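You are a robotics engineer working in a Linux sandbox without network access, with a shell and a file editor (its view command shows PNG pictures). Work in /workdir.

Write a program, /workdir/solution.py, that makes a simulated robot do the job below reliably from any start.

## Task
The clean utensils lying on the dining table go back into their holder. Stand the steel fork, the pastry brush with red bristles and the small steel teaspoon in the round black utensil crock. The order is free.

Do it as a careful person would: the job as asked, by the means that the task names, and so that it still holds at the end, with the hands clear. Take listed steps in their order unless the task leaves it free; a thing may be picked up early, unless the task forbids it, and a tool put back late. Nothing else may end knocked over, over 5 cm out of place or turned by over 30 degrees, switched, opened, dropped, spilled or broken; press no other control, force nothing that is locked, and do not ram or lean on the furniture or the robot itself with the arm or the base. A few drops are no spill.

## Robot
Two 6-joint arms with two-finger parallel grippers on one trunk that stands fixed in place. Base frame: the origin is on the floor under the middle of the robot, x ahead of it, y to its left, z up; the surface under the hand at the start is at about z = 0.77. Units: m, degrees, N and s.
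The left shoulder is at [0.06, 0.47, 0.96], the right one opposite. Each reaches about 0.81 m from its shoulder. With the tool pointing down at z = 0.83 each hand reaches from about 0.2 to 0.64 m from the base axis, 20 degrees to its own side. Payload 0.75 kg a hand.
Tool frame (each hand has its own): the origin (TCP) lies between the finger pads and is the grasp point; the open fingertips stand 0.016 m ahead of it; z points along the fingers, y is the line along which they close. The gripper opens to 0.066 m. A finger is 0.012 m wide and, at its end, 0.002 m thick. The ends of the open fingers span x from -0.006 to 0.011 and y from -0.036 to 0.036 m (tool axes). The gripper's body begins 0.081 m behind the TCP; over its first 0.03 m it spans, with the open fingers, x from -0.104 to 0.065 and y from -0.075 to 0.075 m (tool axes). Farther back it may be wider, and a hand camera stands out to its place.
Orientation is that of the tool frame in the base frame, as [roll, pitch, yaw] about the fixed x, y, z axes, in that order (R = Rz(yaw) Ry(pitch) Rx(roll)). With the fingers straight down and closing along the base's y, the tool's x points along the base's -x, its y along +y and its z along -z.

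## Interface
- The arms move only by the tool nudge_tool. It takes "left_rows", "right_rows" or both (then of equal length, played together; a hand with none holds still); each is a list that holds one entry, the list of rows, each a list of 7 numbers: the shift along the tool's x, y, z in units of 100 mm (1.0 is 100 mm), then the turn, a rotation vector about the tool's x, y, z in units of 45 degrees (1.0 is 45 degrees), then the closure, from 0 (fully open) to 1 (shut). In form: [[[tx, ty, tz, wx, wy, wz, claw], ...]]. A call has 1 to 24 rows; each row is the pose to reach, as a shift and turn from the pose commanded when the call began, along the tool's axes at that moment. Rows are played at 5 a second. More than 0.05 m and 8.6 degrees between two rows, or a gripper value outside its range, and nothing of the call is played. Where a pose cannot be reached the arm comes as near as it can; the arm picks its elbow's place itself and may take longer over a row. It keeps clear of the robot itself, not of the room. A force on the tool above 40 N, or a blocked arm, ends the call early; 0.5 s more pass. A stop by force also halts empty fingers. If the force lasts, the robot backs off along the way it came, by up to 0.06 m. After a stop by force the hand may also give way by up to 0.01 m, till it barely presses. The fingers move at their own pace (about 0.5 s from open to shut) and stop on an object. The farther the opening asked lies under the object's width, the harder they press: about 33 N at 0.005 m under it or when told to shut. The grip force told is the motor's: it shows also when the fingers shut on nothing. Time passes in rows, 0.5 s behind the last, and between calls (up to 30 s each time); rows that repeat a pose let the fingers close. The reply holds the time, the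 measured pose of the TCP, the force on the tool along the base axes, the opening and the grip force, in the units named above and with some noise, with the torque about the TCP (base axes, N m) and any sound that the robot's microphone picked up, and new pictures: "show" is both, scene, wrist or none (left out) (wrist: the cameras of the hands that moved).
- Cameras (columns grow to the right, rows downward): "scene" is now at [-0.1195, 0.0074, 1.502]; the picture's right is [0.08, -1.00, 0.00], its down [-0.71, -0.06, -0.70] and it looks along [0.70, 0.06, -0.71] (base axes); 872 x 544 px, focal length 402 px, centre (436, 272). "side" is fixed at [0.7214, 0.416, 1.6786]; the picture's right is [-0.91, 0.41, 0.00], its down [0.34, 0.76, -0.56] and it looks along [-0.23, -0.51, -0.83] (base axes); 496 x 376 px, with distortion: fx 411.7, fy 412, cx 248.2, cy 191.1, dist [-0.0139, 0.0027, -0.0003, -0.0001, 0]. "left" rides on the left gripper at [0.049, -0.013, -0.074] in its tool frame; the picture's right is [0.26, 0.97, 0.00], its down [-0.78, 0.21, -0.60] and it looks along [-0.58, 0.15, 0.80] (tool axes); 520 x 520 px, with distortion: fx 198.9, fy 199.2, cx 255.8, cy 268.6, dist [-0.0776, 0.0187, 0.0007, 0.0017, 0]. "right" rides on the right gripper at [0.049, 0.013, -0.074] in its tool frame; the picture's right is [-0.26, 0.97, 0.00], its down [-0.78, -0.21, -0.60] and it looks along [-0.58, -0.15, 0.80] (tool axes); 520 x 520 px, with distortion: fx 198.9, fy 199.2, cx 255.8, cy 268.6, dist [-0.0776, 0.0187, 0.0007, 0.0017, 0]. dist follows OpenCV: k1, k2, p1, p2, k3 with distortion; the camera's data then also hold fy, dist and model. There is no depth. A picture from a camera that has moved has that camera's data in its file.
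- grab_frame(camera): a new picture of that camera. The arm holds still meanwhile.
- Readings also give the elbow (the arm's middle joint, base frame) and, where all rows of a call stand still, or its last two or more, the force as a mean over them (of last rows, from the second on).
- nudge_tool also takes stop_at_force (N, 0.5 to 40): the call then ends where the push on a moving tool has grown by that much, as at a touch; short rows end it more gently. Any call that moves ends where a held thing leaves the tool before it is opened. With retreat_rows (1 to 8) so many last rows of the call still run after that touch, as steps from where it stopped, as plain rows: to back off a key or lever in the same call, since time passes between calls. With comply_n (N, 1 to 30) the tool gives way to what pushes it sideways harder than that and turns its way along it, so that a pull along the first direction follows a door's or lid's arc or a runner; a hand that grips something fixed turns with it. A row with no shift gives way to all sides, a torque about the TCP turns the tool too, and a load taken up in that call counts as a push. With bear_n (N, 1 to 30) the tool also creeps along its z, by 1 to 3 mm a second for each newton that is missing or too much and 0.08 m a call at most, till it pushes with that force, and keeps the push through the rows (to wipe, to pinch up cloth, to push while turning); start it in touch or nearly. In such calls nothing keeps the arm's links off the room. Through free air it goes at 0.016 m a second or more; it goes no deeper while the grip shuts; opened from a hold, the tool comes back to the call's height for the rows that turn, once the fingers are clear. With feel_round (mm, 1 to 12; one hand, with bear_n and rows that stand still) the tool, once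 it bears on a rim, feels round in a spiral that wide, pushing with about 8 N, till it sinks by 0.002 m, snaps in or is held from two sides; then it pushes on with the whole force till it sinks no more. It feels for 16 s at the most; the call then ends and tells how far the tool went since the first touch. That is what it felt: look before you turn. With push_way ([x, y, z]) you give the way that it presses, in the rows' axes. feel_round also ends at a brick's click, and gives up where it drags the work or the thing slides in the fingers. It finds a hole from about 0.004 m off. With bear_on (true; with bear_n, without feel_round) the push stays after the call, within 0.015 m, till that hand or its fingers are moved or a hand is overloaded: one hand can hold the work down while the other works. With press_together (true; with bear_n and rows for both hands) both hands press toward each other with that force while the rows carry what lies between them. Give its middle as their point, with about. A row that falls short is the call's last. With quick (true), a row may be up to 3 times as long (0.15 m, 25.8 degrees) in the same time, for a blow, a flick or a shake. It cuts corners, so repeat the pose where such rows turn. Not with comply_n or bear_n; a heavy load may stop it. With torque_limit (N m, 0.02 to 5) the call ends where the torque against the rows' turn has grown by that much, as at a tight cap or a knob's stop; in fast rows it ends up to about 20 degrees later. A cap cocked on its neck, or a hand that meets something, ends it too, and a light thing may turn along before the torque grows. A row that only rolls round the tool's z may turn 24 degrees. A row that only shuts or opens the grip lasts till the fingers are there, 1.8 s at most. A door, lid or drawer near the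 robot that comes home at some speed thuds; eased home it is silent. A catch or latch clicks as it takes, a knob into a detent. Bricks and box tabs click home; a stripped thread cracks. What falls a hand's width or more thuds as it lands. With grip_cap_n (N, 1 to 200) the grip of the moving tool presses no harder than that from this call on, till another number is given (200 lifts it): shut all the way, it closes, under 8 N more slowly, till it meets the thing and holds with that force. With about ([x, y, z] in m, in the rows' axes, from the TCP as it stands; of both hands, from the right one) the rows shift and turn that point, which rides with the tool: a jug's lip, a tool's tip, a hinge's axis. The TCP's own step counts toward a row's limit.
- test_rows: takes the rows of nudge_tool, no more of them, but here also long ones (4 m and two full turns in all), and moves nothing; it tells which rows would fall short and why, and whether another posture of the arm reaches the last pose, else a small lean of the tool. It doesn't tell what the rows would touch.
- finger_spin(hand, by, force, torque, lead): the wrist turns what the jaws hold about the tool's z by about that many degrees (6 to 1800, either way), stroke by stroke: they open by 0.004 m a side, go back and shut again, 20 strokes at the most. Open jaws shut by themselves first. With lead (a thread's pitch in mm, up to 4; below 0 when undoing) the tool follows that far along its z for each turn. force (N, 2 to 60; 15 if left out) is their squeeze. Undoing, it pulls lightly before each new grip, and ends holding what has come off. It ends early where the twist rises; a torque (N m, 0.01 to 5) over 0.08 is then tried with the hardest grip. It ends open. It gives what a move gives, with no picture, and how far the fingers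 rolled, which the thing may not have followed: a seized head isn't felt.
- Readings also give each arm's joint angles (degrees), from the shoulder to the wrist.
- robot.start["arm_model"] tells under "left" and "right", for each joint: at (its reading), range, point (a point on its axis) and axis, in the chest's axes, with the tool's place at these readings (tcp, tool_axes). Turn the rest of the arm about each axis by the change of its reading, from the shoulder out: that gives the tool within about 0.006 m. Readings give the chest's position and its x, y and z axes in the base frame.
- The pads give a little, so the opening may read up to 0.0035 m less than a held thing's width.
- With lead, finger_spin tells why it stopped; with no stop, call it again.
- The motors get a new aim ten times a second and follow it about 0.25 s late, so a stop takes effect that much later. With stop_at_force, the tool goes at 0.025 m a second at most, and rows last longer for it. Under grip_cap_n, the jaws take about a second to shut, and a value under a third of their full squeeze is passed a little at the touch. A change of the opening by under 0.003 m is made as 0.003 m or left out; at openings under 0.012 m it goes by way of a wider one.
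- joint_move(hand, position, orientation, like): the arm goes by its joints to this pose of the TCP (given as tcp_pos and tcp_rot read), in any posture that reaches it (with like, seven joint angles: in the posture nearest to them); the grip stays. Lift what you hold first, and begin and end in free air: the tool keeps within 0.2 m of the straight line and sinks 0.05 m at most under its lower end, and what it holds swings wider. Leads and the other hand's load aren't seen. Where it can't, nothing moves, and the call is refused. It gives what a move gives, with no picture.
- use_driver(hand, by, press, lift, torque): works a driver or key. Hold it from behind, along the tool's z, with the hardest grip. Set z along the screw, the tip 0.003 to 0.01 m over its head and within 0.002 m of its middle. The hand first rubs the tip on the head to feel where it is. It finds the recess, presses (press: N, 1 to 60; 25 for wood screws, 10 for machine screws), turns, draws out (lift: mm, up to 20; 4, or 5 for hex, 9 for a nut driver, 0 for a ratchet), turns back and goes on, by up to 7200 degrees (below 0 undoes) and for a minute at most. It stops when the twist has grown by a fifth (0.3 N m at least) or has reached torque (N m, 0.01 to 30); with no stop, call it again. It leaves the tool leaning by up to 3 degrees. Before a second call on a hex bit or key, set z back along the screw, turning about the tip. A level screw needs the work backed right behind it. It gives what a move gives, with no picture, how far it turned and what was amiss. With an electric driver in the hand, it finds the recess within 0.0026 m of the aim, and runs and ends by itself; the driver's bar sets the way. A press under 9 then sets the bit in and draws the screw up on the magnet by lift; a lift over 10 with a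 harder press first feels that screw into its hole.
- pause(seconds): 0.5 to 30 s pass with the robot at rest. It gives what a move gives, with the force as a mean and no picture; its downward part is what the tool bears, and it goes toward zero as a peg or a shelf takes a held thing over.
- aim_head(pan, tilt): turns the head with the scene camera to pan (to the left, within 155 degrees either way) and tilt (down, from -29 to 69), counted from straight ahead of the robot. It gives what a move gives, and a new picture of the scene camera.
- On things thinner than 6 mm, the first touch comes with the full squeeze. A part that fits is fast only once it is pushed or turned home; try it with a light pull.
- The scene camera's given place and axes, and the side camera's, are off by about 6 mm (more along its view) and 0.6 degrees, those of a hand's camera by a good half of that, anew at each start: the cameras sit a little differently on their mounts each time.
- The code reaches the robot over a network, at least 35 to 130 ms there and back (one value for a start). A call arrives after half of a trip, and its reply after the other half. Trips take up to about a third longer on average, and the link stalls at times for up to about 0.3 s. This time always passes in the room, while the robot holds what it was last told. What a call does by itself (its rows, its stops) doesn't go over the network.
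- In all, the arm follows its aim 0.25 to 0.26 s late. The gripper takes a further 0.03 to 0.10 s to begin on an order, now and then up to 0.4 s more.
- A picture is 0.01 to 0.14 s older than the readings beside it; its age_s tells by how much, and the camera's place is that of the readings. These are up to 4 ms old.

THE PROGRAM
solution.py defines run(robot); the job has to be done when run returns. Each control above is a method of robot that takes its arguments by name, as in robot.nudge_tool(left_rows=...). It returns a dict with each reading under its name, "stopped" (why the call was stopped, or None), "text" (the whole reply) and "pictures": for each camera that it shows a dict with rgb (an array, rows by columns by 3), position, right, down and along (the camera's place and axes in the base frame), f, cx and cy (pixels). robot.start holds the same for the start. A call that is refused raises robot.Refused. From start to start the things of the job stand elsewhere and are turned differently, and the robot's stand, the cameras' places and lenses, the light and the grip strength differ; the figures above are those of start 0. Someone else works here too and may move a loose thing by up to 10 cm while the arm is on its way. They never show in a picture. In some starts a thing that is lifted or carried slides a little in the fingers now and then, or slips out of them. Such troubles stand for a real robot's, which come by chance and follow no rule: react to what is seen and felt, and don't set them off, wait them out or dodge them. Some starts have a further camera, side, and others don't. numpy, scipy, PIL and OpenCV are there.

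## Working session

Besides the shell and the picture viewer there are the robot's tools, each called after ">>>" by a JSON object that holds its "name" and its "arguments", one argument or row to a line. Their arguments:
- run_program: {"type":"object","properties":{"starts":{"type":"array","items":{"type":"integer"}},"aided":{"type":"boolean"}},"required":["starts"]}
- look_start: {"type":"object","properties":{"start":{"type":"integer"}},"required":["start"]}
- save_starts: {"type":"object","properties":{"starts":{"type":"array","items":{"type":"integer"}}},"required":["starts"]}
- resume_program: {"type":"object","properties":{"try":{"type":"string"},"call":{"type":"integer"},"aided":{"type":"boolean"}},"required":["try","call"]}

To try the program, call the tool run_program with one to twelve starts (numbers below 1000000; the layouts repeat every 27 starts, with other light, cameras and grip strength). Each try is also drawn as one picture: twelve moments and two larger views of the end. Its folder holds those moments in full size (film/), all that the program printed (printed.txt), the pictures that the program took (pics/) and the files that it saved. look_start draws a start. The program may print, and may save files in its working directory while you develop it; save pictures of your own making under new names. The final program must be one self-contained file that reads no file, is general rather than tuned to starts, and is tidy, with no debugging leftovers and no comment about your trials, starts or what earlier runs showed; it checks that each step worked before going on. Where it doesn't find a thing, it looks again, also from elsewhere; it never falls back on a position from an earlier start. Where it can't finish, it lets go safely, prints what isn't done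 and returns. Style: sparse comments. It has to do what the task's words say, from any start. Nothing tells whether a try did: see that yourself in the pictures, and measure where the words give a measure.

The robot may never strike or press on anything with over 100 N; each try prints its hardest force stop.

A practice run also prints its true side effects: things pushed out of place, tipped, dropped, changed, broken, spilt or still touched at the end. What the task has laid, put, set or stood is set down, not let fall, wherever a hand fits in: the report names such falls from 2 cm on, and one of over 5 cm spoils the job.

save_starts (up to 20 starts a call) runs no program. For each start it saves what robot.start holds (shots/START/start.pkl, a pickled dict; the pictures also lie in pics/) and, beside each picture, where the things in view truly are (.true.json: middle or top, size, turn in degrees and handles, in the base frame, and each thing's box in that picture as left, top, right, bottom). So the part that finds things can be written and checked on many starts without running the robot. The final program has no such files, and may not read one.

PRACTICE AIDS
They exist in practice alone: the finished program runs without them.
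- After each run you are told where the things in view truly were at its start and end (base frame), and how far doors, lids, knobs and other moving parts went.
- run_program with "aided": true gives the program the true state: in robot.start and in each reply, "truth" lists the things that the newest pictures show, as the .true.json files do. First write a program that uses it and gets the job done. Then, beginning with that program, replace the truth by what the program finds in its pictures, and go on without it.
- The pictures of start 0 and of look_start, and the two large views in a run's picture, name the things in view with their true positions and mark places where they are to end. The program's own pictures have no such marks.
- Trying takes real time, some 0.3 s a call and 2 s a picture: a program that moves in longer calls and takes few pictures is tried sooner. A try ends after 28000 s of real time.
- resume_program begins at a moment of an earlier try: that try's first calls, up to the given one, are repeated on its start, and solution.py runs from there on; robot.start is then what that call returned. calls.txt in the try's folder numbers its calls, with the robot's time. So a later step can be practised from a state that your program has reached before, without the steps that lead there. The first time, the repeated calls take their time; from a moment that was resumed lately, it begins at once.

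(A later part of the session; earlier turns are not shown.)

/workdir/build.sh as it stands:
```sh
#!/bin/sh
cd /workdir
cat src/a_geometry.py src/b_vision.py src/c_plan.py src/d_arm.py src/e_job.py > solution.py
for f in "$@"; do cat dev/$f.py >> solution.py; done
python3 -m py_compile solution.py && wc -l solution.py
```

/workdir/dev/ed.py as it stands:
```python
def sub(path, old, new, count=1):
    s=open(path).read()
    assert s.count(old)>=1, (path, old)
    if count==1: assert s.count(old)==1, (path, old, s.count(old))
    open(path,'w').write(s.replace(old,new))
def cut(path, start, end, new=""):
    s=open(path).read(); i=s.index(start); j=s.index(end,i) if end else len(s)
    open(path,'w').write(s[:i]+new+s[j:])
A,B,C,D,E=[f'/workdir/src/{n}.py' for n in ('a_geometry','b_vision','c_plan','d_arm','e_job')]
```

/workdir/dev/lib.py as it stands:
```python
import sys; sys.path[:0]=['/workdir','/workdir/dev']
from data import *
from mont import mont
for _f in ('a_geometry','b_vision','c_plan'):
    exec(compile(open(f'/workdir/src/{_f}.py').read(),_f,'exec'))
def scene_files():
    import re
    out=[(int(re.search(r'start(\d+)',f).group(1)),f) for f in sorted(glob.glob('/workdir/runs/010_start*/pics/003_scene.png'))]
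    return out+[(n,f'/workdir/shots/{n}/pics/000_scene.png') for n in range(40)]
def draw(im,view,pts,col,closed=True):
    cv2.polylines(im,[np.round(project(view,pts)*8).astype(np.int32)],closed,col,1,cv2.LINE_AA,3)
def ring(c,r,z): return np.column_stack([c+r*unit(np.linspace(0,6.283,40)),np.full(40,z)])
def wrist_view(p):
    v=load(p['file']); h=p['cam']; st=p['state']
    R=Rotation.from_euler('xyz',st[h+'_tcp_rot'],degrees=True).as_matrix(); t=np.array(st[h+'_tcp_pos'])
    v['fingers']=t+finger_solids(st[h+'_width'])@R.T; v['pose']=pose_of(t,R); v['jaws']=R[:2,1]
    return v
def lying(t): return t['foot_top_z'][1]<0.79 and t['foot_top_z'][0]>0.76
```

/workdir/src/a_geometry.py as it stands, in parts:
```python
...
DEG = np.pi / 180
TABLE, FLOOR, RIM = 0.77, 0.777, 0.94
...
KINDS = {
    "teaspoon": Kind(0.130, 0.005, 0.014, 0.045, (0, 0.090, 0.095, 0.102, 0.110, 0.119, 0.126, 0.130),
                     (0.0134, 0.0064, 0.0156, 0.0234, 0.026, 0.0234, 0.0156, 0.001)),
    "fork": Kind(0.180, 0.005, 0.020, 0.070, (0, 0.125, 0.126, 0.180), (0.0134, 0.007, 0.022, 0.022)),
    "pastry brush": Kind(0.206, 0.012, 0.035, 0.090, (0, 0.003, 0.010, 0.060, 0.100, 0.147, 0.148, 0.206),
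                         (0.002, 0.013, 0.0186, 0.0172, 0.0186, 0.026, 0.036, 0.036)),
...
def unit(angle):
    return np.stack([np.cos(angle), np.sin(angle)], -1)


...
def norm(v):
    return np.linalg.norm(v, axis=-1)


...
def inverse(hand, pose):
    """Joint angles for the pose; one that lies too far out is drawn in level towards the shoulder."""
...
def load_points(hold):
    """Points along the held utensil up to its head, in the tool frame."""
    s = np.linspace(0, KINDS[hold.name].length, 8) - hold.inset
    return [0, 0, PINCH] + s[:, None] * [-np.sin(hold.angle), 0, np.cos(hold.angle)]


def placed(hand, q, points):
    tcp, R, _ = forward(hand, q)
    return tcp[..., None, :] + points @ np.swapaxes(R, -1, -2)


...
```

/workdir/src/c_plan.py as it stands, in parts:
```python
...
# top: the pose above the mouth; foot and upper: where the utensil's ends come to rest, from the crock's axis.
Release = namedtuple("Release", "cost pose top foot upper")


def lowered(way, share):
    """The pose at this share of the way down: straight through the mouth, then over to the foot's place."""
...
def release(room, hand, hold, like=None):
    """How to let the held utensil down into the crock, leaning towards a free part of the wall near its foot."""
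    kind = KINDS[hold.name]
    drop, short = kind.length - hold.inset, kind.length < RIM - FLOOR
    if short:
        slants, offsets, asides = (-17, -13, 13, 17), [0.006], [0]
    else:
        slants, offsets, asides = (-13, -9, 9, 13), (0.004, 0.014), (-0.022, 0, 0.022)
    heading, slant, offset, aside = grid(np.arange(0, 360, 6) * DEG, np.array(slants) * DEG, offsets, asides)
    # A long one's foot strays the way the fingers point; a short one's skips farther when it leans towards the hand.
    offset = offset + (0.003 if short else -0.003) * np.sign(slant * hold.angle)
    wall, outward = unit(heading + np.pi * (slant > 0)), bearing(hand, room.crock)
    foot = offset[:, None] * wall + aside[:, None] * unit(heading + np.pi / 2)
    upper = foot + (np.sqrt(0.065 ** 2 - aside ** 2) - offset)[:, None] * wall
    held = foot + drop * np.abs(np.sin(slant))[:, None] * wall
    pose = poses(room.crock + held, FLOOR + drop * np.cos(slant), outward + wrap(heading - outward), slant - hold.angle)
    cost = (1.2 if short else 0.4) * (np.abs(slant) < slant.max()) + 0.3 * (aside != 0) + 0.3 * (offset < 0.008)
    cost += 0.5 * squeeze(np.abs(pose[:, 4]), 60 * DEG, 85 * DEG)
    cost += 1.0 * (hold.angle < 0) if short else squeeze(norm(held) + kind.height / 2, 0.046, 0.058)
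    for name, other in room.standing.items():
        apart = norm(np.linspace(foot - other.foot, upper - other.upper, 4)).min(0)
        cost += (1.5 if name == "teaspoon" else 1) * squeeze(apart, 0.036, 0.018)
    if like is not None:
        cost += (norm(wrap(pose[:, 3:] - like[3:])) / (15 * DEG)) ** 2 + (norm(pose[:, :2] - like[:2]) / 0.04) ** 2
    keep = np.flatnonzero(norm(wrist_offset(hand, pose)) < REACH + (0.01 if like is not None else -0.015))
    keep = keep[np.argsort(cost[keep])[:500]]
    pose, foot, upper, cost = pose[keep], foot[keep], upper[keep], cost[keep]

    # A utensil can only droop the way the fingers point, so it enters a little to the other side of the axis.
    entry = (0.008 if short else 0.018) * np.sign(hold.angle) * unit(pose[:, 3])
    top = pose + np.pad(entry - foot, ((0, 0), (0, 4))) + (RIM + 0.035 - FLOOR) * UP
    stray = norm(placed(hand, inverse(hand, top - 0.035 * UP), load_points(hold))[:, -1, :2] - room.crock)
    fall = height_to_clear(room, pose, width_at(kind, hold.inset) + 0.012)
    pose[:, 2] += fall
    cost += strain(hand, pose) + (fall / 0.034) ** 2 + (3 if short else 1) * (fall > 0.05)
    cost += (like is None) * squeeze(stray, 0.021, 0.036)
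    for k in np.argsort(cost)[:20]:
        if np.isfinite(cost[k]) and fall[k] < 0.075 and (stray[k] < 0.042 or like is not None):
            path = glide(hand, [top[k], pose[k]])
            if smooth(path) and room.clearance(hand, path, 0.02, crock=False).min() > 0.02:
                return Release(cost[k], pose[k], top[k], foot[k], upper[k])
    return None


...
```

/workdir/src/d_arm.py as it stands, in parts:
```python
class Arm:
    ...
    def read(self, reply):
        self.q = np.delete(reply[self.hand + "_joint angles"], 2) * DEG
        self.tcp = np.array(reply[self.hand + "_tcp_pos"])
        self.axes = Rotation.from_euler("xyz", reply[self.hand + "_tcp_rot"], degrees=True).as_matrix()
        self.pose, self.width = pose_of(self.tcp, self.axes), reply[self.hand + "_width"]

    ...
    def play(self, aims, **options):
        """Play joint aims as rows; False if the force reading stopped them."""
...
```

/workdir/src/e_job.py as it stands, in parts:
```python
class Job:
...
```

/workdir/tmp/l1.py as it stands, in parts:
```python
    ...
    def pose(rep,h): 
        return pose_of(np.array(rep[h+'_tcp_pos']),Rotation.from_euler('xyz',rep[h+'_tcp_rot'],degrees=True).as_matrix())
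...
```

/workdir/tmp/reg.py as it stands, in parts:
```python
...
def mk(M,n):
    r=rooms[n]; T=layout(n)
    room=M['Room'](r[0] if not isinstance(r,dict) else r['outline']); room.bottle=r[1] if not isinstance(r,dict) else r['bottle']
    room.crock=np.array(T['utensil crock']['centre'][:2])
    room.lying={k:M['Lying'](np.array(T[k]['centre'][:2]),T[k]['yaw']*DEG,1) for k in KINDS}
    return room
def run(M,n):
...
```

>>> {"name": "run_program", "arguments": {
  "starts": [541,542,543,544,545,546,547,548,549,550,551,552]
}}

```text
start 541: the program ran to its end; ended at 385 s after 168 calls; force stops 1, the hardest at 40 N; side effects: none; picture: runs/034_start541/film.png
truly, at the start (base frame, m): teaspoon middle [0.563, 0.194, 0.772], turned 0.0 degrees; utensil crock middle [0.695, -0.258, 0.855], turned 123.0 degrees; pastry brush middle [0.618, 0.058, 0.776], turned -180.0 degrees; fork middle [0.458, -0.103, 0.772], turned 177.0 degrees
truly, at the end (base frame, m): teaspoon middle [0.733, -0.232, 0.837], turned -156.0 degrees; utensil crock middle [0.695, -0.258, 0.855], turned 123.0 degrees; pastry brush middle [0.7, -0.211, 0.875], turned -123.0 degrees; fork middle [0.722, -0.279, 0.859], turned 178.0 degrees
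fork: it is no longer there
fork: stopped in row 8 (right hand): the held thing left the tool
The teaspoon, the fork and the pastry brush are in the crock.

start 542: the program ran to its end; ended at 341 s after 150 calls; force stops 0; side effects: none; picture: runs/034_start542/film.png
truly, at the start (base frame, m): teaspoon middle [0.43, 0.147, 0.772], turned 123.0 degrees; utensil crock middle [0.772, -0.229, 0.855], turned 94.0 degrees; pastry brush middle [0.622, 0.093, 0.776], turned 38.0 degrees; fork middle [0.503, -0.083, 0.772], turned 159.0 degrees
truly, at the end (base frame, m): teaspoon middle [0.748, -0.252, 0.832], turned 73.0 degrees; utensil crock middle [0.772, -0.229, 0.855], turned 94.0 degrees; pastry brush middle [0.737, -0.197, 0.875], turned -2.0 degrees; fork middle [0.763, -0.271, 0.861], turned 47.0 degrees
The teaspoon, the fork and the pastry brush are in the crock.

start 543: the program ran to its end; ended at 328 s after 152 calls; force stops 0; side effects: none; picture: runs/034_start543/film.png
truly, at the start (base frame, m): teaspoon middle [0.576, 0.291, 0.772], turned -2.0 degrees; utensil crock middle [0.647, -0.264, 0.855], turned 171.0 degrees; pastry brush middle [0.488, 0.145, 0.776], turned -37.0 degrees; fork middle [0.617, -0.044, 0.772], turned -154.0 degrees
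truly, at the end (base frame, m): teaspoon middle [0.699, -0.27, 0.839], turned 174.0 degrees; utensil crock middle [0.647, -0.264, 0.855], turned 171.0 degrees; pastry brush middle [0.673, -0.304, 0.875], turned 145.0 degrees; fork middle [0.647, -0.219, 0.861], turned -125.0 degrees
The teaspoon, the fork and the pastry brush are in the crock.

start 544: the program ran to its end; ended at 300 s after 139 calls; force stops 0; side effects: none; picture: runs/034_start544/film.png
truly, at the start (base frame, m): teaspoon middle [0.434, 0.233, 0.772], turned 73.0 degrees; utensil crock middle [0.609, -0.21, 0.855], turned -169.0 degrees; pastry brush middle [0.406, 0.087, 0.776], turned 167.0 degrees; fork middle [0.379, -0.147, 0.772], turned -148.0 degrees
truly, at the end (base frame, m): teaspoon middle [0.651, -0.228, 0.838], turned 146.0 degrees; utensil crock middle [0.609, -0.21, 0.855], turned -169.0 degrees; pastry brush middle [0.613, -0.161, 0.876], turned -123.0 degrees; fork middle [0.561, -0.199, 0.863], turned -20.0 degrees
teaspoon: it is no longer there
The teaspoon, the fork and the pastry brush are in the crock.

start 545: the program ran to its end; ended at 343 s after 160 calls; force stops 0; side effects: none; picture: runs/034_start545/film.png
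truly, at the start (base frame, m): teaspoon middle [0.657, 0.367, 0.772], turned -102.0 degrees; utensil crock middle [0.595, -0.196, 0.855], turned 104.0 degrees; pastry brush middle [0.434, 0.228, 0.776], turned 75.0 degrees; fork middle [0.639, 0.117, 0.772], turned -152.0 degrees
truly, at the end (base frame, m): teaspoon middle [0.63, -0.222, 0.836], turned 173.0 degrees; utensil crock middle [0.595, -0.196, 0.855], turned 104.0 degrees; pastry brush middle [0.601, -0.24, 0.874], turned 145.0 degrees; fork middle [0.578, -0.153, 0.861], turned -112.0 degrees
The teaspoon, the fork and the pastry brush are in the crock.

start 546: the program ran to its end; ended at 327 s after 148 calls; force stops 0; side effects: none; picture: runs/034_start546/film.png
truly, at the start (base frame, m): teaspoon middle [0.658, 0.212, 0.772], turned -67.0 degrees; utensil crock middle [0.723, -0.258, 0.855], turned -31.0 degrees; pastry brush middle [0.621, 0.066, 0.776], turned 160.0 degrees; fork middle [0.415, -0.026, 0.772], turned 86.0 degrees
truly, at the end (base frame, m): teaspoon middle [0.754, -0.235, 0.836], turned -147.0 degrees; utensil crock middle [0.723, -0.26, 0.855], turned -33.0 degrees; pastry brush middle [0.684, -0.277, 0.874], turned 59.0 degrees; fork middle [0.761, -0.282, 0.862], turned -177.0 degrees
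teaspoon: it is no longer there
The teaspoon, the fork and the pastry brush are in the crock.

start 547: the program ran to its end; ended at 333 s after 147 calls; force stops 0; side effects: none; picture: runs/034_start547/film.png
truly, at the start (base frame, m): teaspoon middle [0.501, 0.113, 0.772], turned 125.0 degrees; utensil crock middle [0.617, -0.31, 0.855], turned -102.0 degrees; pastry brush middle [0.551, 0.009, 0.776], turned 176.0 degrees; fork middle [0.47, -0.109, 0.772], turned -25.0 degrees
truly, at the end (base frame, m): teaspoon middle [0.662, -0.323, 0.838], turned 169.0 degrees; utensil crock middle [0.617, -0.31, 0.855], turned -102.0 degrees; pastry brush middle [0.634, -0.343, 0.872], turned 127.0 degrees; fork middle [0.647, -0.274, 0.862], turned -177.0 degrees
teaspoon: stopped in row 16 (left hand): the held thing left the tool
fork: stopped in row 7 (right hand): the held thing left the tool
The teaspoon, the fork and the pastry brush are in the crock.

start 548: the program ran to its end; ended at 341 s after 152 calls; force stops 0; side effects: none; picture: runs/034_start548/film.png
truly, at the start (base frame, m): teaspoon middle [0.579, 0.228, 0.772], turned -16.0 degrees; utensil crock middle [0.69, -0.077, 0.855], turned -67.0 degrees; pastry brush middle [0.551, 0.075, 0.776], turned -96.0 degrees; fork middle [0.457, -0.088, 0.772], turned 97.0 degrees
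truly, at the end (base frame, m): teaspoon middle [0.653, -0.084, 0.835], turned 11.0 degrees; utensil crock middle [0.69, -0.077, 0.855], turned -67.0 degrees; pastry brush middle [0.65, -0.056, 0.873], turned 7.0 degrees; fork middle [0.719, -0.125, 0.864], turned 96.0 degrees
teaspoon: it is no longer there
The teaspoon, the fork and the pastry brush are in the crock.

start 549: the program ran to its end; ended at 303 s after 132 calls; force stops 0; side effects: none; picture: runs/034_start549/film.png
truly, at the start (base frame, m): teaspoon middle [0.617, 0.299, 0.772], turned -56.0 degrees; utensil crock middle [0.696, -0.192, 0.855], turned -139.0 degrees; pastry brush middle [0.505, 0.102, 0.776], turned 8.0 degrees; fork middle [0.43, -0.036, 0.772], turned 16.0 degrees
truly, at the end (base frame, m): teaspoon middle [0.733, -0.173, 0.836], turned -162.0 degrees; utensil crock middle [0.696, -0.192, 0.855], turned -139.0 degrees; pastry brush middle [0.658, -0.216, 0.874], turned 62.0 degrees; fork middle [0.739, -0.203, 0.861], turned -155.0 degrees
The teaspoon, the fork and the pastry brush are in the crock.

start 550: the program ran to its end; ended at 418 s after 194 calls; force stops 0; side effects: none; picture: runs/034_start550/film.png
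truly, at the start (base frame, m): teaspoon middle [0.479, 0.272, 0.772], turned 56.0 degrees; utensil crock middle [0.529, -0.232, 0.855], turned -11.0 degrees; pastry brush middle [0.558, 0.084, 0.776], turned 64.0 degrees; fork middle [0.437, -0.064, 0.772], turned 10.0 degrees
truly, at the end (base frame, m): teaspoon middle [0.533, -0.271, 0.836], turned 106.0 degrees; utensil crock middle [0.529, -0.232, 0.855], turned -12.0 degrees; pastry brush middle [0.524, -0.187, 0.875], turned -122.0 degrees; fork middle [0.481, -0.206, 0.864], turned -69.0 degrees
teaspoon: stopped in row 7 (left hand): the held thing left the tool
fork: stopped in row 14 (right hand): the held thing left the tool
fork: it is not where it was seen
fork: it is not where it was seen
fork: it is not where it was seen
pastry brush: stopped in row 8 (right hand): the held thing left the tool
fork: stopped in row 5 (right hand): the held thing left the tool
The teaspoon, the fork and the pastry brush are in the crock.

start 551: the program ran to its end; ended at 479 s after 222 calls; force stops 0; side effects: none; picture: runs/034_start551/film.png
truly, at the start (base frame, m): teaspoon middle [0.409, 0.139, 0.772], turned -172.0 degrees; utensil crock middle [0.457, -0.147, 0.855], turned -90.0 degrees; pastry brush middle [0.442, 0.055, 0.776], turned -2.0 degrees; fork middle [0.46, -0.017, 0.772], turned 177.0 degrees
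truly, at the end (base frame, m): teaspoon middle [0.417, -0.124, 0.838], turned -47.0 degrees; utensil crock middle [0.457, -0.147, 0.855], turned -89.0 degrees; pastry brush middle [0.499, -0.153, 0.874], turned -172.0 degrees; fork middle [0.456, -0.107, 0.86], turned -61.0 degrees
teaspoon: it is no longer there
teaspoon: stopped in row 8 (left hand): the held thing left the tool
teaspoon: stopped in row 7 (right hand): the held thing left the tool
fork: stopped in row 7 (left hand): the held thing left the tool
pastry brush: stopped in row 8 (right hand): the held thing left the tool
The teaspoon, the fork and the pastry brush are in the crock.

start 552: the program ran to its end; ended at 246 s after 115 calls; force stops 0; side effects: none; picture: runs/034_start552/film.png
truly, at the start (base frame, m): teaspoon middle [0.686, 0.251, 0.772], turned 55.0 degrees; utensil crock middle [0.613, -0.056, 0.855], turned 168.0 degrees; pastry brush middle [0.49, 0.214, 0.776], turned -27.0 degrees; fork middle [0.41, 0.118, 0.772], turned -176.0 degrees
truly, at the end (base frame, m): teaspoon middle [0.653, -0.053, 0.836], turned -176.0 degrees; utensil crock middle [0.613, -0.056, 0.855], turned 168.0 degrees; pastry brush middle [0.571, -0.06, 0.874], turned -24.0 degrees; fork middle [0.617, -0.055, 0.843], turned 144.0 degrees
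The teaspoon, the fork and the pastry brush are in the crock.
```

View /workdir/runs/034_start552/film.png

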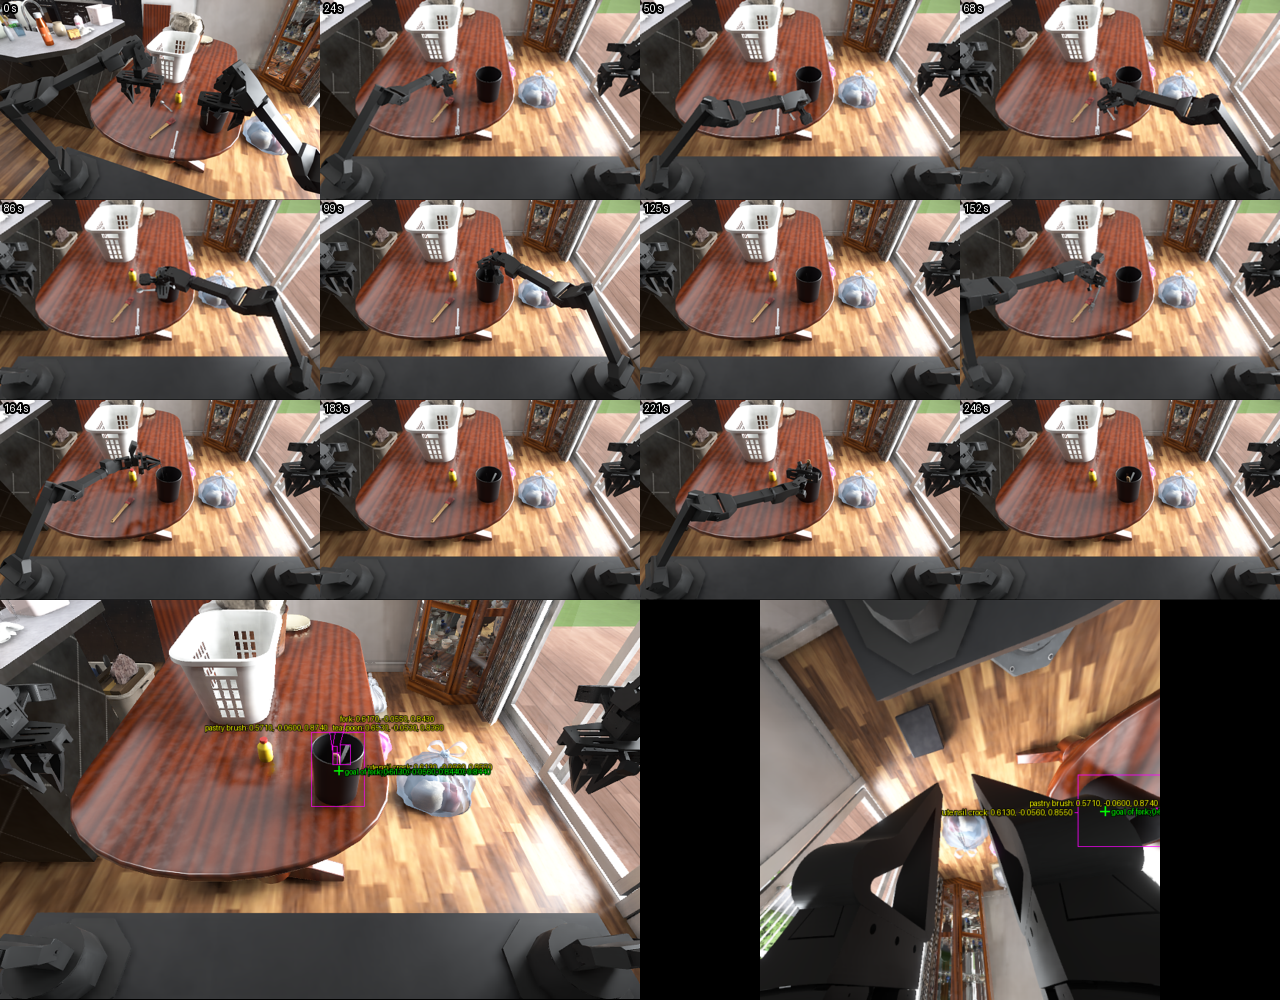

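```bash
cd /workdir; cp solution.py old/solution_v021_clean.py; ls runs/034_start552 runs/034_start552/pics | head -60; python3 dev/land.py fo 'runs/03[0-2]*' | awk '{print}' | cut -c1-140
```

```text
runs/034_start552:
calls.txt
film
film.png
pics
printed.txt
solution.py

runs/034_start552/pics:
000_left.json
000_left.png
000_right.json
000_right.png
000_scene.json
000_scene.png
000_side.json
000_side.png
003_scene.json
003_scene.png
007_left.json
007_left.png
010_left.json
010_left.png
017_left.json
017_left.png
035_scene.json
035_scene.png
038_right.json
038_right.png
040_right.json
040_right.png
046_right.json
046_right.png
055_scene.json
055_scene.png
057_right.json
057_right.png
058_scene.json
058_scene.png
060_right.json
060_right.png
072_scene.json
072_scene.png
075_left.json
075_left.png
077_left.json
077_left.png
084_left.json
084_left.png
092_scene.json
092_scene.png
094_left.json
094_left.png
095_scene.json
095_scene.png
097_left.json
097_left.png
106_scene.json
106_scene.png
108_left.json
030_start271 b  69 fall  5 lean 13 foot [ 5 18] upper r49 -> lean 18 dfoot [1 1] upper [62 15] end 18 ance>stand>let_go>grip
030_start273 b  69 fall 19 lean  5 foot [ 25 -29] upper r50 -> lean  9 dfoot [ 0 -2] upper [ 49 -45] end  9 ance>stand>let_go>grip
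030_start274 b -80 fall 30 lean  7 foot [15  3] upper r37 -> lean 16 dfoot [3 7] upper [68  7] end 16 ance>stand>let_go>grip
030_start275 b  70 fall 10 lean 10 foot [ 10 -22] upper r47 -> lean 15 dfoot [2 0] upper [ 59 -23] end 12 ance>stand>let_go>grip
030_start277 b -65 fall  8 lean  3 foot [41  1] upper r50 -> lean  8 dfoot [1 0] upper [67  0] end  7 ance>stand>let_go>grip
030_start280 b -65 fall 14 lean 12 foot [16  5] upper r54 -> lean 15 dfoot [2 1] upper [63 19] end 15 ance>stand>let_go>grip
030_start283 b  75 fall 46 lean  7 foot [ 3 47] upper r53 -> lean  7 dfoot [-2 -5] upper [ 6 64] end  7 ance>stand>let_go>grip
030_start285 b  80 fall 13 lean  5 foot [15 21] upper r38 -> lean 14 dfoot [1 3] upper [59 31] end 14 ance>stand>let_go>grip
030_start289 b  70 fall 10 lean 12 foot [11  6] upper r49 -> lean 17 dfoot [1 1] upper [64 11] end 17 ance>stand>let_go>grip
030_start295 b  70 fall 31 lean  8 foot [  6 -11] upper r33 -> lean 17 dfoot [11  5] upper [58 27] end 17 ance>stand>let_go>grip
030_start296 b  75 fall 20 lean 14 foot [-11  19] upper r38 -> lean 21 dfoot [2 3] upper [55 33] end 17 ance>stand>let_go>grip
031_start299 b -65 fall 27 lean  9 foot [16 19] upper r48 -> lean 13 dfoot [3 7] upper [59 29] end 13 ance>stand>let_go>grip
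031_start303 b  65 fall 31 lean 17 foot [-8 -2] upper r45 -> lean 19 dfoot [ 13 -10] upper [ 64 -19] end 19 ance>stand>let_go>grip
031_start305 b -65 fall 21 lean 12 foot [ -6 -10] upper r32 -> lean 20 dfoot [ 4 -7] upper [ 57 -33] end 20 ance>stand>let_go>grip
031_start306 b  75 fall 23 lean 13 foot [ 12 -21] upper r57 -> lean 17 dfoot [9 2] upper [63 13] end 17 ance>stand>let_go>grip
031_start308 b -65 fall 23 lean 11 foot [  6 -33] upper r52 -> lean 16 dfoot [3 4] upper [ 59 -25] end 16 ance>stand>let_go>grip
031_start309 b -84 fall 38 lean  8 foot [-3 23] upper r32 -> lean 15 dfoot [4 6] upper [41 52] end 15 ance>stand>let_go>grip
031_start313 b  65 fall 34 lean  8 foot [  2 -41] upper r49 -> lean 21 dfoot [0 4] upper [ 64 -18] end 21 ance>stand>let_go>grip
031_start314 b  75 fall 31 lean 12 foot [ 7 -3] upper r45 -> lean 17 dfoot [ 8 -1] upper [65 14] end 17 ance>stand>let_go>grip
031_start317 b  75 fall 24 lean 12 foot [17 15] upper r56 -> lean 12 dfoot [6 3] upper [56 36] end 12 ance>stand>let_go>grip
031_start319 b  70 fall 22 lean 13 foot [2 3] upper r43 -> lean 17 dfoot [8 4] upper [60 22] end 17 ance>stand>let_go>grip
031_start320 b -65 fall 22 lean  8 foot [ 28 -13] upper r55 -> lean 12 dfoot [3 5] upper [68 -4] end 12 ance>stand>let_go>grip
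032_start324 b -75 fall 22 lean  6 foot [44 16] upper r64 -> lean  7 dfoot [-1 -5] upper [65 10] end  7 ance>stand>let_go>grip
032_start326 b  75 fall 29 lean  9 foot [ 7 21] upper r41 -> lean 14 dfoot [5 4] upper [47 50] end 14 ance>stand>let_go>grip
032_start328 b -80 fall 25 lean  7 foot [ 13 -37] upper r51 -> lean 13 dfoot [ 4 -1] upper [ 58 -34] end 13 ance>stand>let_go>grip
032_start329 b  75 fall 24 lean 14 foot [-5 32] upper r50 -> lean 16 dfoot [9 9] upper [54 37] end 16 ance>stand>let_go>grip
032_start332 b  80 fall  4 lean  7 foot [ 21 -14] upper r45 -> lean 18 dfoot [-1  2] upper [54 32] end 18 ance>stand>let_go>grip
032_start335 b  80 fall 17 lean  9 foot [ 5 17] upper r37 -> lean 19 dfoot [ 6 -1] upper [ 63 -11] end 19 ance>stand>let_go>grip
032_start336 b -80 fall 35 lean  8 foot [16 37] upper r55 -> lean  8 dfoot [0 6] upper [38 54] end  8 ance>stand>let_go>grip
032_start338 b  75 fall 22 lean 13 foot [-10  21] upper r37 -> lean 20 dfoot [8 3] upper [59 29] end 15 ance>stand>let_go>grip
032_start340 b  75 fall 19 lean 11 foot [-10 -27] upper r36 -> lean 18 dfoot [ 5 -4] upper [ 50 -40] end 18 ance>stand>let_go>grip
032_start342 b  75 fall 34 lean 15 foot [  2 -28] upper r56 -> lean 13 dfoot [ 15 -13] upper [ 56 -29] end 13 ance>stand>let_go>grip
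032_start345 b  75 fall 23 lean 13 foot [  0 -17] upper r44 -> lean 19 dfoot [11  0] upper [62 11] end 19 ance>stand>let_go>grip
032_start348 b  75 fall  4 lean  2 foot [26  0] upper r32 -> lean  2 dfoot [-2 -1] upper [30 -4] end  0 ance>stand>let_go>grip
```

```bash
cd /workdir; sed -n '72,103p' runs/034_start552/calls.txt | cut -c1-160; cat dev/e11.py
```

```text
72 160.2 s nudge_tool
73 160.3 s grab_frame
74 163.4 s nudge_tool
75 163.4 s grab_frame
76 163.5 s grab_frame
77 165.8 s nudge_tool
78 165.8 s grab_frame
79 167.6 s nudge_tool
80 169.0 s nudge_tool
81 172.2 s nudge_tool
82 176.4 s nudge_tool
83 180.6 s nudge_tool
84 181.6 s joint_move
85 182.6 s aim_head
86 189.6 s nudge_tool
87 189.6 s grab_frame
88 192.6 s nudge_tool
89 192.7 s grab_frame
90 194.0 s nudge_tool
91 195.4 s nudge_tool
92 196.6 s nudge_tool
93 197.8 s nudge_tool
94 198.7 s nudge_tool
95 198.8 s grab_frame
96 200.5 s nudge_tool
97 202.5 s nudge_tool
98 207.8 s nudge_tool
99 212.7 s nudge_tool
100 217.7 s nudge_tool
101 217.7 s grab_frame
102 220.8 s nudge_tool
103 220.9 s grab_frame


def _exp(robot):
    job = Job(robot)
    arm = min(job.arms.values(), key=lambda a: a.width)
    arm.opening = 0
    p = arm.pose
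    sign = 1 if p[4] < -60 * DEG or 0 < p[4] < 60 * DEG else -1
    q0 = inverse(arm.hand, p)
    q1 = inverse(arm.hand, p + [*sign * 0 / 1000 * unit(p[3]), 0 / 1000, 0, -sign * 6 * DEG, 0])
    arm.sweep([arm.aim + q1 - q0], 0.2)
    arm.look()
    arm.opening = arm.width + 0.011
    arm.play([arm.aim] * 3)
    arm.look()


_run = _exp
```

```bash
cd /workdir; cat > dev/e13.py <<'E'


def _exp(robot):
    job = Job(robot)
    arm = min(job.arms.values(), key=lambda a: a.width)
    arm.opening = 0
    print(arm.hand, arm.pose[:3], arm.pose[3:] / DEG, arm.width)
    def show():
        r = robot.grab_frame(camera=arm.hand)
        r2 = robot.grab_frame(camera="scene")
        for T in (r.get("truth"), r2.get("truth")):
            T = T["things"] if isinstance(T, dict) else T
            for t in T: print({k: t[k] for k in ("name", "centre", "yaw", "tilt", "foot_top_z")})
            print()
    show()
    arm.opening = arm.width + 0.011
    arm.play([arm.aim] * 3)
    show()


_run = _exp
E
./build.sh harness e13
```

```text
1363 solution.py
```

>>> {"name": "resume_program", "arguments": {
  "try": "runs/034_start552",
  "call": 79,
  "aided": true
}}

```text
start 552: the program ran to its end; ended at 169 s after 5 calls; force stops 0; side effects: none; picture: runs/035_start552/film.png
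truly, at the start (base frame, m): teaspoon middle [0.686, 0.251, 0.772], turned 55.0 degrees; utensil crock middle [0.613, -0.056, 0.855], turned 168.0 degrees; pastry brush middle [0.49, 0.214, 0.776], turned -27.0 degrees; fork middle [0.41, 0.118, 0.772], turned -176.0 degrees
truly, at the end (base frame, m): teaspoon middle [0.653, -0.053, 0.836], turned -176.0 degrees; utensil crock middle [0.613, -0.056, 0.855], turned 168.0 degrees; pastry brush middle [0.49, 0.214, 0.776], turned -27.0 degrees; fork middle [0.614, -0.06, 0.843], turned 139.0 degrees; mustard bottle middle [0.77, 0.184, 0.812], turned 180.0 degrees
left [ 0.58043632 -0.01031003  0.96591177] [-83.70258849  88.41092134   0.18664925] 0.0109
{'name': 'teaspoon', 'centre': [0.653, -0.053, 0.836], 'yaw': -176.0, 'tilt': 71, 'foot_top_z': [0.774, 0.898]}
{'name': 'utensil crock', 'centre': [0.613, -0.056, 0.855], 'yaw': 168.0, 'tilt': 0, 'foot_top_z': [0.77, 0.94]}
{'name': 'pastry brush', 'centre': [0.49, 0.214, 0.776], 'yaw': -27.0, 'tilt': 0, 'foot_top_z': [0.77, 0.781]}
{'name': 'fork', 'centre': [0.582, -0.019, 0.903], 'yaw': -92.0, 'tilt': 100, 'foot_top_z': [0.813, 0.992]}
{'name': 'mustard bottle', 'centre': [0.77, 0.184, 0.812], 'yaw': 180.0, 'tilt': 0, 'foot_top_z': [0.77, 0.855]}

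{'name': 'teaspoon', 'centre': [0.653, -0.053, 0.836], 'yaw': -176.0, 'tilt': 71, 'foot_top_z': [0.774, 0.898]}
{'name': 'utensil crock', 'centre': [0.613, -0.056, 0.855], 'yaw': 168.0, 'tilt': 0, 'foot_top_z': [0.77, 0.94]}
{'name': 'pastry brush', 'centre': [0.49, 0.214, 0.776], 'yaw': -27.0, 'tilt': 0, 'foot_top_z': [0.77, 0.781]}
{'name': 'fork', 'centre': [0.582, -0.019, 0.903], 'yaw': -92.0, 'tilt': 100, 'foot_top_z': [0.813, 0.992]}
{'name': 'mustard bottle', 'centre': [0.77, 0.184, 0.812], 'yaw': 180.0, 'tilt': 0, 'foot_top_z': [0.77, 0.855]}

{'name': 'teaspoon', 'centre': [0.653, -0.053, 0.836], 'yaw': -176.0, 'tilt': 71, 'foot_top_z': [0.774, 0.898]}
{'name': 'utensil crock', 'centre': [0.613, -0.056, 0.855], 'yaw': 168.0, 'tilt': 0, 'foot_top_z': [0.77, 0.94]}
{'name': 'pastry brush', 'centre': [0.49, 0.214, 0.776], 'yaw': -27.0, 'tilt': 0, 'foot_top_z': [0.77, 0.781]}
{'name': 'fork', 'centre': [0.614, -0.06, 0.843], 'yaw': 139.0, 'tilt': 49, 'foot_top_z': [0.774, 0.913]}
{'name': 'mustard bottle', 'centre': [0.77, 0.184, 0.812], 'yaw': 180.0, 'tilt': 0, 'foot_top_z': [0.77, 0.855]}

{'name': 'teaspoon', 'centre': [0.653, -0.053, 0.836], 'yaw': -176.0, 'tilt': 71, 'foot_top_z': [0.774, 0.898]}
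{'name': 'utensil crock', 'centre': [0.613, -0.056, 0.855], 'yaw': 168.0, 'tilt': 0, 'foot_top_z': [0.77, 0.94]}
{'name': 'pastry brush', 'centre': [0.49, 0.214, 0.776], 'yaw': -27.0, 'tilt': 0, 'foot_top_z': [0.77, 0.781]}
{'name': 'fork', 'centre': [0.614, -0.06, 0.843], 'yaw': 139.0, 'tilt': 49, 'foot_top_z': [0.774, 0.913]}
{'name': 'mustard bottle', 'centre': [0.77, 0.184, 0.812], 'yaw': 180.0, 'tilt': 0, 'foot_top_z': [0.77, 0.855]}
```

```bash
cd /workdir; mkdir -p old/v021; cp src/* old/v021/; python3 - <<'E'
exec(open('/workdir/dev/ed.py').read())
sub(C,'''(0.004, 0.014), (-0.022, 0, 0.022)''','''(0.004, 0.014), np.linspace(-0.022, 0.022, 5)''')
sub(C,'''+ 0.3 * (aside != 0) + 0.3 * (offset < 0.008)''','''+ (aside / 0.028) ** 2 + 0.3 * (offset < 0.008)''')
sub(C,'''    pose, foot, upper, cost = pose[keep], foot[keep], upper[keep], cost[keep]
''','''    pose, wall, foot, upper, cost = pose[keep], wall[keep], foot[keep], upper[keep], cost[keep]
''')
sub(C,'''Release(cost[k], pose[k], top[k], foot[k], upper[k])''','''Release(cost[k], pose[k], top[k], foot[k] + SKIP * fall[k] * wall[k], upper[k])''')
sub(C,'''Release = namedtuple("Release", "cost pose top foot upper")
''','''Release = namedtuple("Release", "cost pose top foot upper")
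# The share of its fall by which the foot of a leaning utensil skips on towards the wall.
SKIP = 0.25
''')
E
sed -n '/^# top: the pose/,/^def table_poses/p' src/c_plan.py
cat > tmp/p6.py <<'E'
exec(open('/workdir/tmp/reg.py').read().split("def run(M,n)")[0])
def seq(M,n):
    room=mk(M,n); s=''
    for name in KINDS:
        for _ in range(4):
            p=M['plan'](room,name)
            if p is None: s+='NO PLAN'; break
            g=p.grasp
            if p.taker:
                c,pose=M['staging'](room,g,p.taker,p.angles); yaw=pose[3]+np.pi*(g.hold.angle<0)
                room.lying[name]=M['Lying'](pose[:2]+(KINDS[name].length/2-g.hold.inset)*unit(yaw),yaw,1); s+='R'
            else:
                r=M['release'](room,g.hand,g.hold); q=inverse(g.hand,r.pose); foot=placed(g.hand,q,load_points(g.hold))[-1]
                w=(r.upper-r.foot)/norm(r.upper-r.foot); f=foot[:2]-room.crock
                ap=[round(1e3*norm(np.linspace(f-o.foot,r.upper-o.upper,4)).min()) for o in room.standing.values()]
                s+='%s%s b%.0f c%.1f f%.0f as%.0f %s | '%(name[:2],g.hand[0],g.hold.angle/DEG,r.cost,(foot[2]-FLOOR)*1e3,1e3*abs(w[0]*f[1]-w[1]*f[0]),ap)
                room.standing[name]=r; del room.lying[name]; break
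    return s
from multiprocessing import Pool
def both(n): return '%2d old %s\n   new %s'%(n,seq(O,n),seq(N,n))
with Pool(4) as P:
    for s in P.imap(both,range(27)): print(s,flush=True)
E
nproc; time python3 tmp/p6.py old/v021
```

```text
# top: the pose above the mouth; foot and upper: where the utensil's ends come to rest, from the crock's axis.
Release = namedtuple("Release", "cost pose top foot upper")
# The share of its fall by which the foot of a leaning utensil skips on towards the wall.
SKIP = 0.25


def lowered(way, share):
    """The pose at this share of the way down: straight through the mouth, then over to the foot's place."""
    aside = np.clip((share - 0.35) / 0.45, 0, 1)
    return way.top + (way.pose - way.top) * [aside, aside, share, 0, 0, 0]


def height_to_clear(room, pose, opening):
    """How much higher than these poses the hand must stay for the rim and the utensils that stand in the crock."""
    local = hull_points(opening, 0.013) - [0, 0, PINCH]
    points = pose[:, None, :3] + local[local[:, 2] > -0.155] @ np.swapaxes(tool_axes(pose), 1, 2)
    xy = points[..., :2] - room.crock
    below = RIM * (np.abs(norm(xy) - (MOUTH + CROCK_TOP) / 2) < 0.010)
    for name, other in room.standing.items():
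        below = np.maximum(below, (FLOOR + KINDS[name].length) * (norm(xy - other.upper) < 0.025))
    return (below + 0.007 - points[..., 2]).max(-1, initial=0.003)


def release(room, hand, hold, like=None):
    """How to let the held utensil down into the crock, leaning towards a free part of the wall near its foot."""
    kind = KINDS[hold.name]
    drop, short = kind.length - hold.inset, kind.length < RIM - FLOOR
    if short:
        slants, offsets, asides = (-17, -13, 13, 17), [0.006], [0]
    else:
        slants, offsets, asides = (-13, -9, 9, 13), (0.004, 0.014), np.linspace(-0.022, 0.022, 5)
    heading, slant, offset, aside = grid(np.arange(0, 360, 6) * DEG, np.array(slants) * DEG, offsets, asides)
    # A long one's foot strays the way the fingers point; a short one's skips farther when it leans towards the hand.
    offset = offset + (0.003 if short else -0.003) * np.sign(slant * hold.angle)
    wall, outward = unit(heading + np.pi * (slant > 0)), bearing(hand, room.crock)
    foot = offset[:, None] * wall + aside[:, None] * unit(heading + np.pi / 2)
    upper = foot + (np.sqrt(0.065 ** 2 - aside ** 2) - offset)[:, None] * wall
    held = foot + drop * np.abs(np.sin(slant))[:, None] * wall
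    pose = poses(room.crock + held, FLOOR + drop * np.cos(slant), outward + wrap(heading - outward), slant - hold.angle)
    cost = (1.2 if short else 0.4) * (np.abs(slant) < slant.max()) + (aside / 0.028) ** 2 + 0.3 * (offset < 0.008)
    cost += 0.5 * squeeze(np.abs(pose[:, 4]), 60 * DEG, 85 * DEG)
    cost += 1.0 * (hold.angle < 0) if short else squeeze(norm(held) + kind.height / 2, 0.046, 0.058)
    for name, other in room.standing.items():
        apart = norm(np.linspace(foot - other.foot, upper - other.upper, 4)).min(0)
        cost += (1.5 if name == "teaspoon" else 1) * squeeze(apart, 0.036, 0.018)
    if like is not None:
        cost += (norm(wrap(pose[:, 3:] - like[3:])) / (15 * DEG)) ** 2 + (norm(pose[:, :2] - like[:2]) / 0.04) ** 2
    keep = np.flatnonzero(norm(wrist_offset(hand, pose)) < REACH + (0.01 if like is not None else -0.015))
    keep = keep[np.argsort(cost[keep])[:500]]
    pose, wall, foot, upper, cost = pose[keep], wall[keep], foot[keep], upper[keep], cost[keep]

    # A utensil can only droop the way the fingers point, so it enters a little to the other side of the axis.
    entry = (0.008 if short else 0.018) * np.sign(hold.angle) * unit(pose[:, 3])
    top = pose + np.pad(entry - foot, ((0, 0), (0, 4))) + (RIM + 0.035 - FLOOR) * UP
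    stray = norm(placed(hand, inverse(hand, top - 0.035 * UP), load_points(hold))[:, -1, :2] - room.crock)
    fall = height_to_clear(room, pose, width_at(kind, hold.inset) + 0.012)
    pose[:, 2] += fall
    cost += strain(hand, pose) + (fall / 0.034) ** 2 + (3 if short else 1) * (fall > 0.05)
    cost += (like is None) * squeeze(stray, 0.021, 0.036)
    for k in np.argsort(cost)[:20]:
        if np.isfinite(cost[k]) and fall[k] < 0.075 and (stray[k] < 0.042 or like is not None):
            path = glide(hand, [top[k], pose[k]])
            if smooth(path) and room.clearance(hand, path, 0.02, crock=False).min() > 0.02:
                return Release(cost[k], pose[k], top[k], foot[k] + SKIP * fall[k] * wall[k], upper[k])
    return None


def table_poses(xy, heading, tilt):
2
 0 old Rter b55 c7.1 f65 as0 [] | Rfor b-75 c2.3 f26 as22 [29] | par b-65 c2.1 f8 as22 [26, 55] | 
   new Rter b55 c7.1 f65 as0 [] | Rfor b-75 c2.1 f26 as11 [29] | par b-65 c2.2 f8 as22 [27, 49] | 
 1 old Rter b60 c1.7 f34 as0 [] | Rfor b75 c1.2 f19 as22 [30] | Rpar b75 c1.4 f8 as22 [26, 35] | 
   new Rter b60 c1.7 f34 as0 [] | Rfor b75 c1.3 f19 as11 [27] | Rpar b75 c1.4 f8 as22 [32, 32] | 
 2 old Rter b55 c7.1 f65 as0 [] | Rfor b75 c2.2 f26 as22 [29] | Rpar b-65 c2.2 f8 as22 [26, 55] | 
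   new Rter b55 c7.1 f65 as0 [] | Rfor b75 c2.1 f26 as11 [27] | Rpar b-65 c2.3 f8 as22 [27, 48] | 
 3 old Rter b55 c0.6 f23 as0 [] | Rfor b75 c1.1 f19 as22 [31] | Rpar b70 c1.3 f4 as22 [27, 34] | 
   new Rter b55 c0.6 f23 as0 [] | Rfor b75 c1.3 f19 as22 [37] | Rpar b70 c1.4 f3 as22 [31, 31] | 
 4 old Rter b55 c0.6 f23 as0 [] | for b-80 c2.4 f30 as22 [36] | Rpar b-65 c1.3 f14 as22 [31, 31] | 
   new Rter b55 c0.6 f23 as0 [] | for b-80 c2.1 f30 as0 [31] | Rpar b65 c1.2 f8 as11 [30, 31] | 
 5 old Rter b55 c0.6 f23 as0 [] | Rfor b75 c1.1 f19 as22 [31] | Rpar b70 c1.4 f4 as22 [25, 34] | 
   new Rter b55 c0.6 f23 as0 [] | Rfor b75 c1.3 f19 as22 [37] | Rpar b70 c1.6 f4 as22 [27, 35] | 
 6 old Rter b70 c2.5 f34 as0 [] | for b75 c1.3 f19 as22 [30] | Rpar b65 c1.5 f8 as22 [29, 33] | 
   new Rter b70 c2.5 f34 as0 [] | for b75 c1.4 f19 as11 [26] | Rpar b65 c1.2 f8 as0 [30, 27] | 
 7 old Rter b55 c0.6 f23 as0 [] | for b75 c1.1 f19 as22 [31] | Rpar b70 c1.6 f4 as22 [24, 36] | 
   new Rter b55 c0.6 f23 as0 [] | for b75 c1.3 f19 as22 [36] | Rpar b-65 c1.5 f9 as22 [31, 30] | 
 8 old Rter b55 c7.1 f65 as0 [] | for b75 c2.2 f26 as22 [29] | pal b75 c4.4 f14 as22 [28, 55] | 
   new Rter b55 c7.1 f65 as0 [] | for b75 c1.9 f26 as11 [29] | pal b70 c3.9 f16 as11 [24, 39] | 
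 9 old Rter b70 c2.5 f34 as0 [] | for b75 c1.3 f19 as22 [30] | Rpar b65 c1.5 f8 as22 [29, 33] | 
   new Rter b70 c2.5 f34 as0 [] | for b75 c1.4 f19 as11 [26] | Rpar b65 c1.2 f8 as0 [30, 27] | 
10 old Rter b55 c0.5 f23 as0 [] | for b75 c1.1 f19 as22 [30] | par b55 c1.1 f3 as22 [30, 31] | 
   new Rter b55 c0.5 f23 as0 [] | for b75 c1.3 f19 as22 [35] | par b55 c1.3 f8 as22 [32, 35] | 
11 old Rter b55 c0.5 f23 as0 [] | Rfol b-75 c2.0 f26 as22 [37] | par b-60 c1.1 f9 as22 [30, 33] | 
   new Rter b55 c0.5 f23 as0 [] | Rfol b-75 c1.7 f25 as0 [31] | pal b-65 c1.3 f8 as11 [29, 33] | 
12 old Rter b60 c2.8 f31 as0 [] | fol b-80 c2.6 f30 as22 [36] | pal b75 c2.3 f14 as22 [31, 28] | 
   new Rter b60 c2.8 f31 as0 [] | fol b-80 c2.3 f30 as11 [36] | pal b75 c2.6 f14 as11 [24, 23] | 
13 old Rter b55 c0.6 f23 as0 [] | Rfor b75 c1.1 f19 as22 [31] | Rpar b70 c1.5 f4 as22 [24, 36] | 
   new Rter b55 c0.6 f23 as0 [] | Rfor b75 c1.3 f19 as22 [36] | Rpar b70 c1.5 f10 as22 [28, 33] | 
14 old Rter b55 c0.5 f23 as0 [] | for b75 c1.1 f19 as22 [31] | par b-70 c1.5 f19 as22 [28, 35] | 
   new Rter b55 c0.5 f23 as0 [] | for b70 c0.8 f19 as11 [30] | par b75 c1.7 f8 as22 [29, 27] | 
15 old Rter b55 c0.5 f23 as0 [] | for b80 c1.5 f17 as22 [31] | Rpar b75 c1.3 f14 as22 [30, 31] | 
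   new Rter b55 c0.5 f23 as0 [] | for b80 c1.7 f17 as22 [36] | Rpar b75 c1.3 f8 as22 [33, 33] | 
16 old Rter b75 c3.5 f41 as0 [] | for b75 c1.8 f12 as22 [29] | Rpar b65 c1.5 f8 as22 [30, 34] | 
   new Rter b75 c3.5 f41 as0 [] | for b75 c1.5 f25 as0 [36] | Rpar b65 c1.1 f8 as11 [31, 33] | multiprocessing.pool.RemoteTraceback: 
"""
Traceback (most recent call last):
  File "/workdir/tmp/p6.py", line 20, in both
    def both(n): return '%2d old %s\n   new %s'%(n,seq(O,n),seq(N,n))
                                                   ~~~^^^^^
  File "/workdir/tmp/p6.py", line 8, in seq
    g=p.grasp
      ^^^^^^^
AttributeError: 'Rake' object has no attribute 'grasp'
"""

The above exception was the direct cause of the following exception:

Traceback (most recent call last):
  File "/workdir/tmp/p6.py", line 22, in <module>
    for s in P.imap(both,range(27)): print(s,flush=True)
             ~~~~~~^^^^^^^^^^^^^^^^
AttributeError: 'Rake' object has no attribute 'grasp'

real	2m3.932s
user	3m48.833s
sys	0m14.256s
```

```bash
cd /workdir; python3 tmp/p2.py 17 | cut -c1-400; python3 - <<'E'
exec(open('/workdir/tmp/p2.py').read().split("if __name__")[0])
room=mk(17); print(room.crock,room.bottle,room.lying)
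E
```

```text
== 17 r 0.685
  te [rake] [0.6s l c6.5/0.2 t-15 b-75 sk0 in45 r0.566 ->(0.42 0.06 45)] [0.2s r c2.4/2.4 t20 b70 sk0 in14 r0.517] rel c2.3 wall-23 th-57 lam13 off9 fall34 reach0.561 q[ -50   32 -118] 0.2s
  fo [0.8s r c1.3/1.3 t15 b75 sk0 in20 r0.520] rel c1.3 wall40 th-62 lam13 off11 fall19 reach0.560 q[ 61  38 105] 0.3s
  pa [1.4s l c3.7/0.0 t-5 b-85 sk0 in90 r0.553 ->(0.47 0.11 60)] [0.9s r c1.5/1.5 t25 b65 sk0 in35 r0.555] rel c1.2 wall-143 th-74 lam-9 off17 fall8 reach0.510 q[91 51 68] 0.4s
[ 0.657 -0.135] [0.79283158 0.14264868] {'teaspoon': Lying(middle=array([0.708, 0.308]), yaw=1.239183768915974, score=1), 'fork': Lying(middle=array([0.473, 0.013]), yaw=1.1693705988362009, score=1), 'pastry brush': Lying(middle=array([0.476, 0.15 ]), yaw=3.001966313430247, score=1)}
```

```bash
cd /workdir; ./build.sh harness
```

```text
1344 solution.py
```

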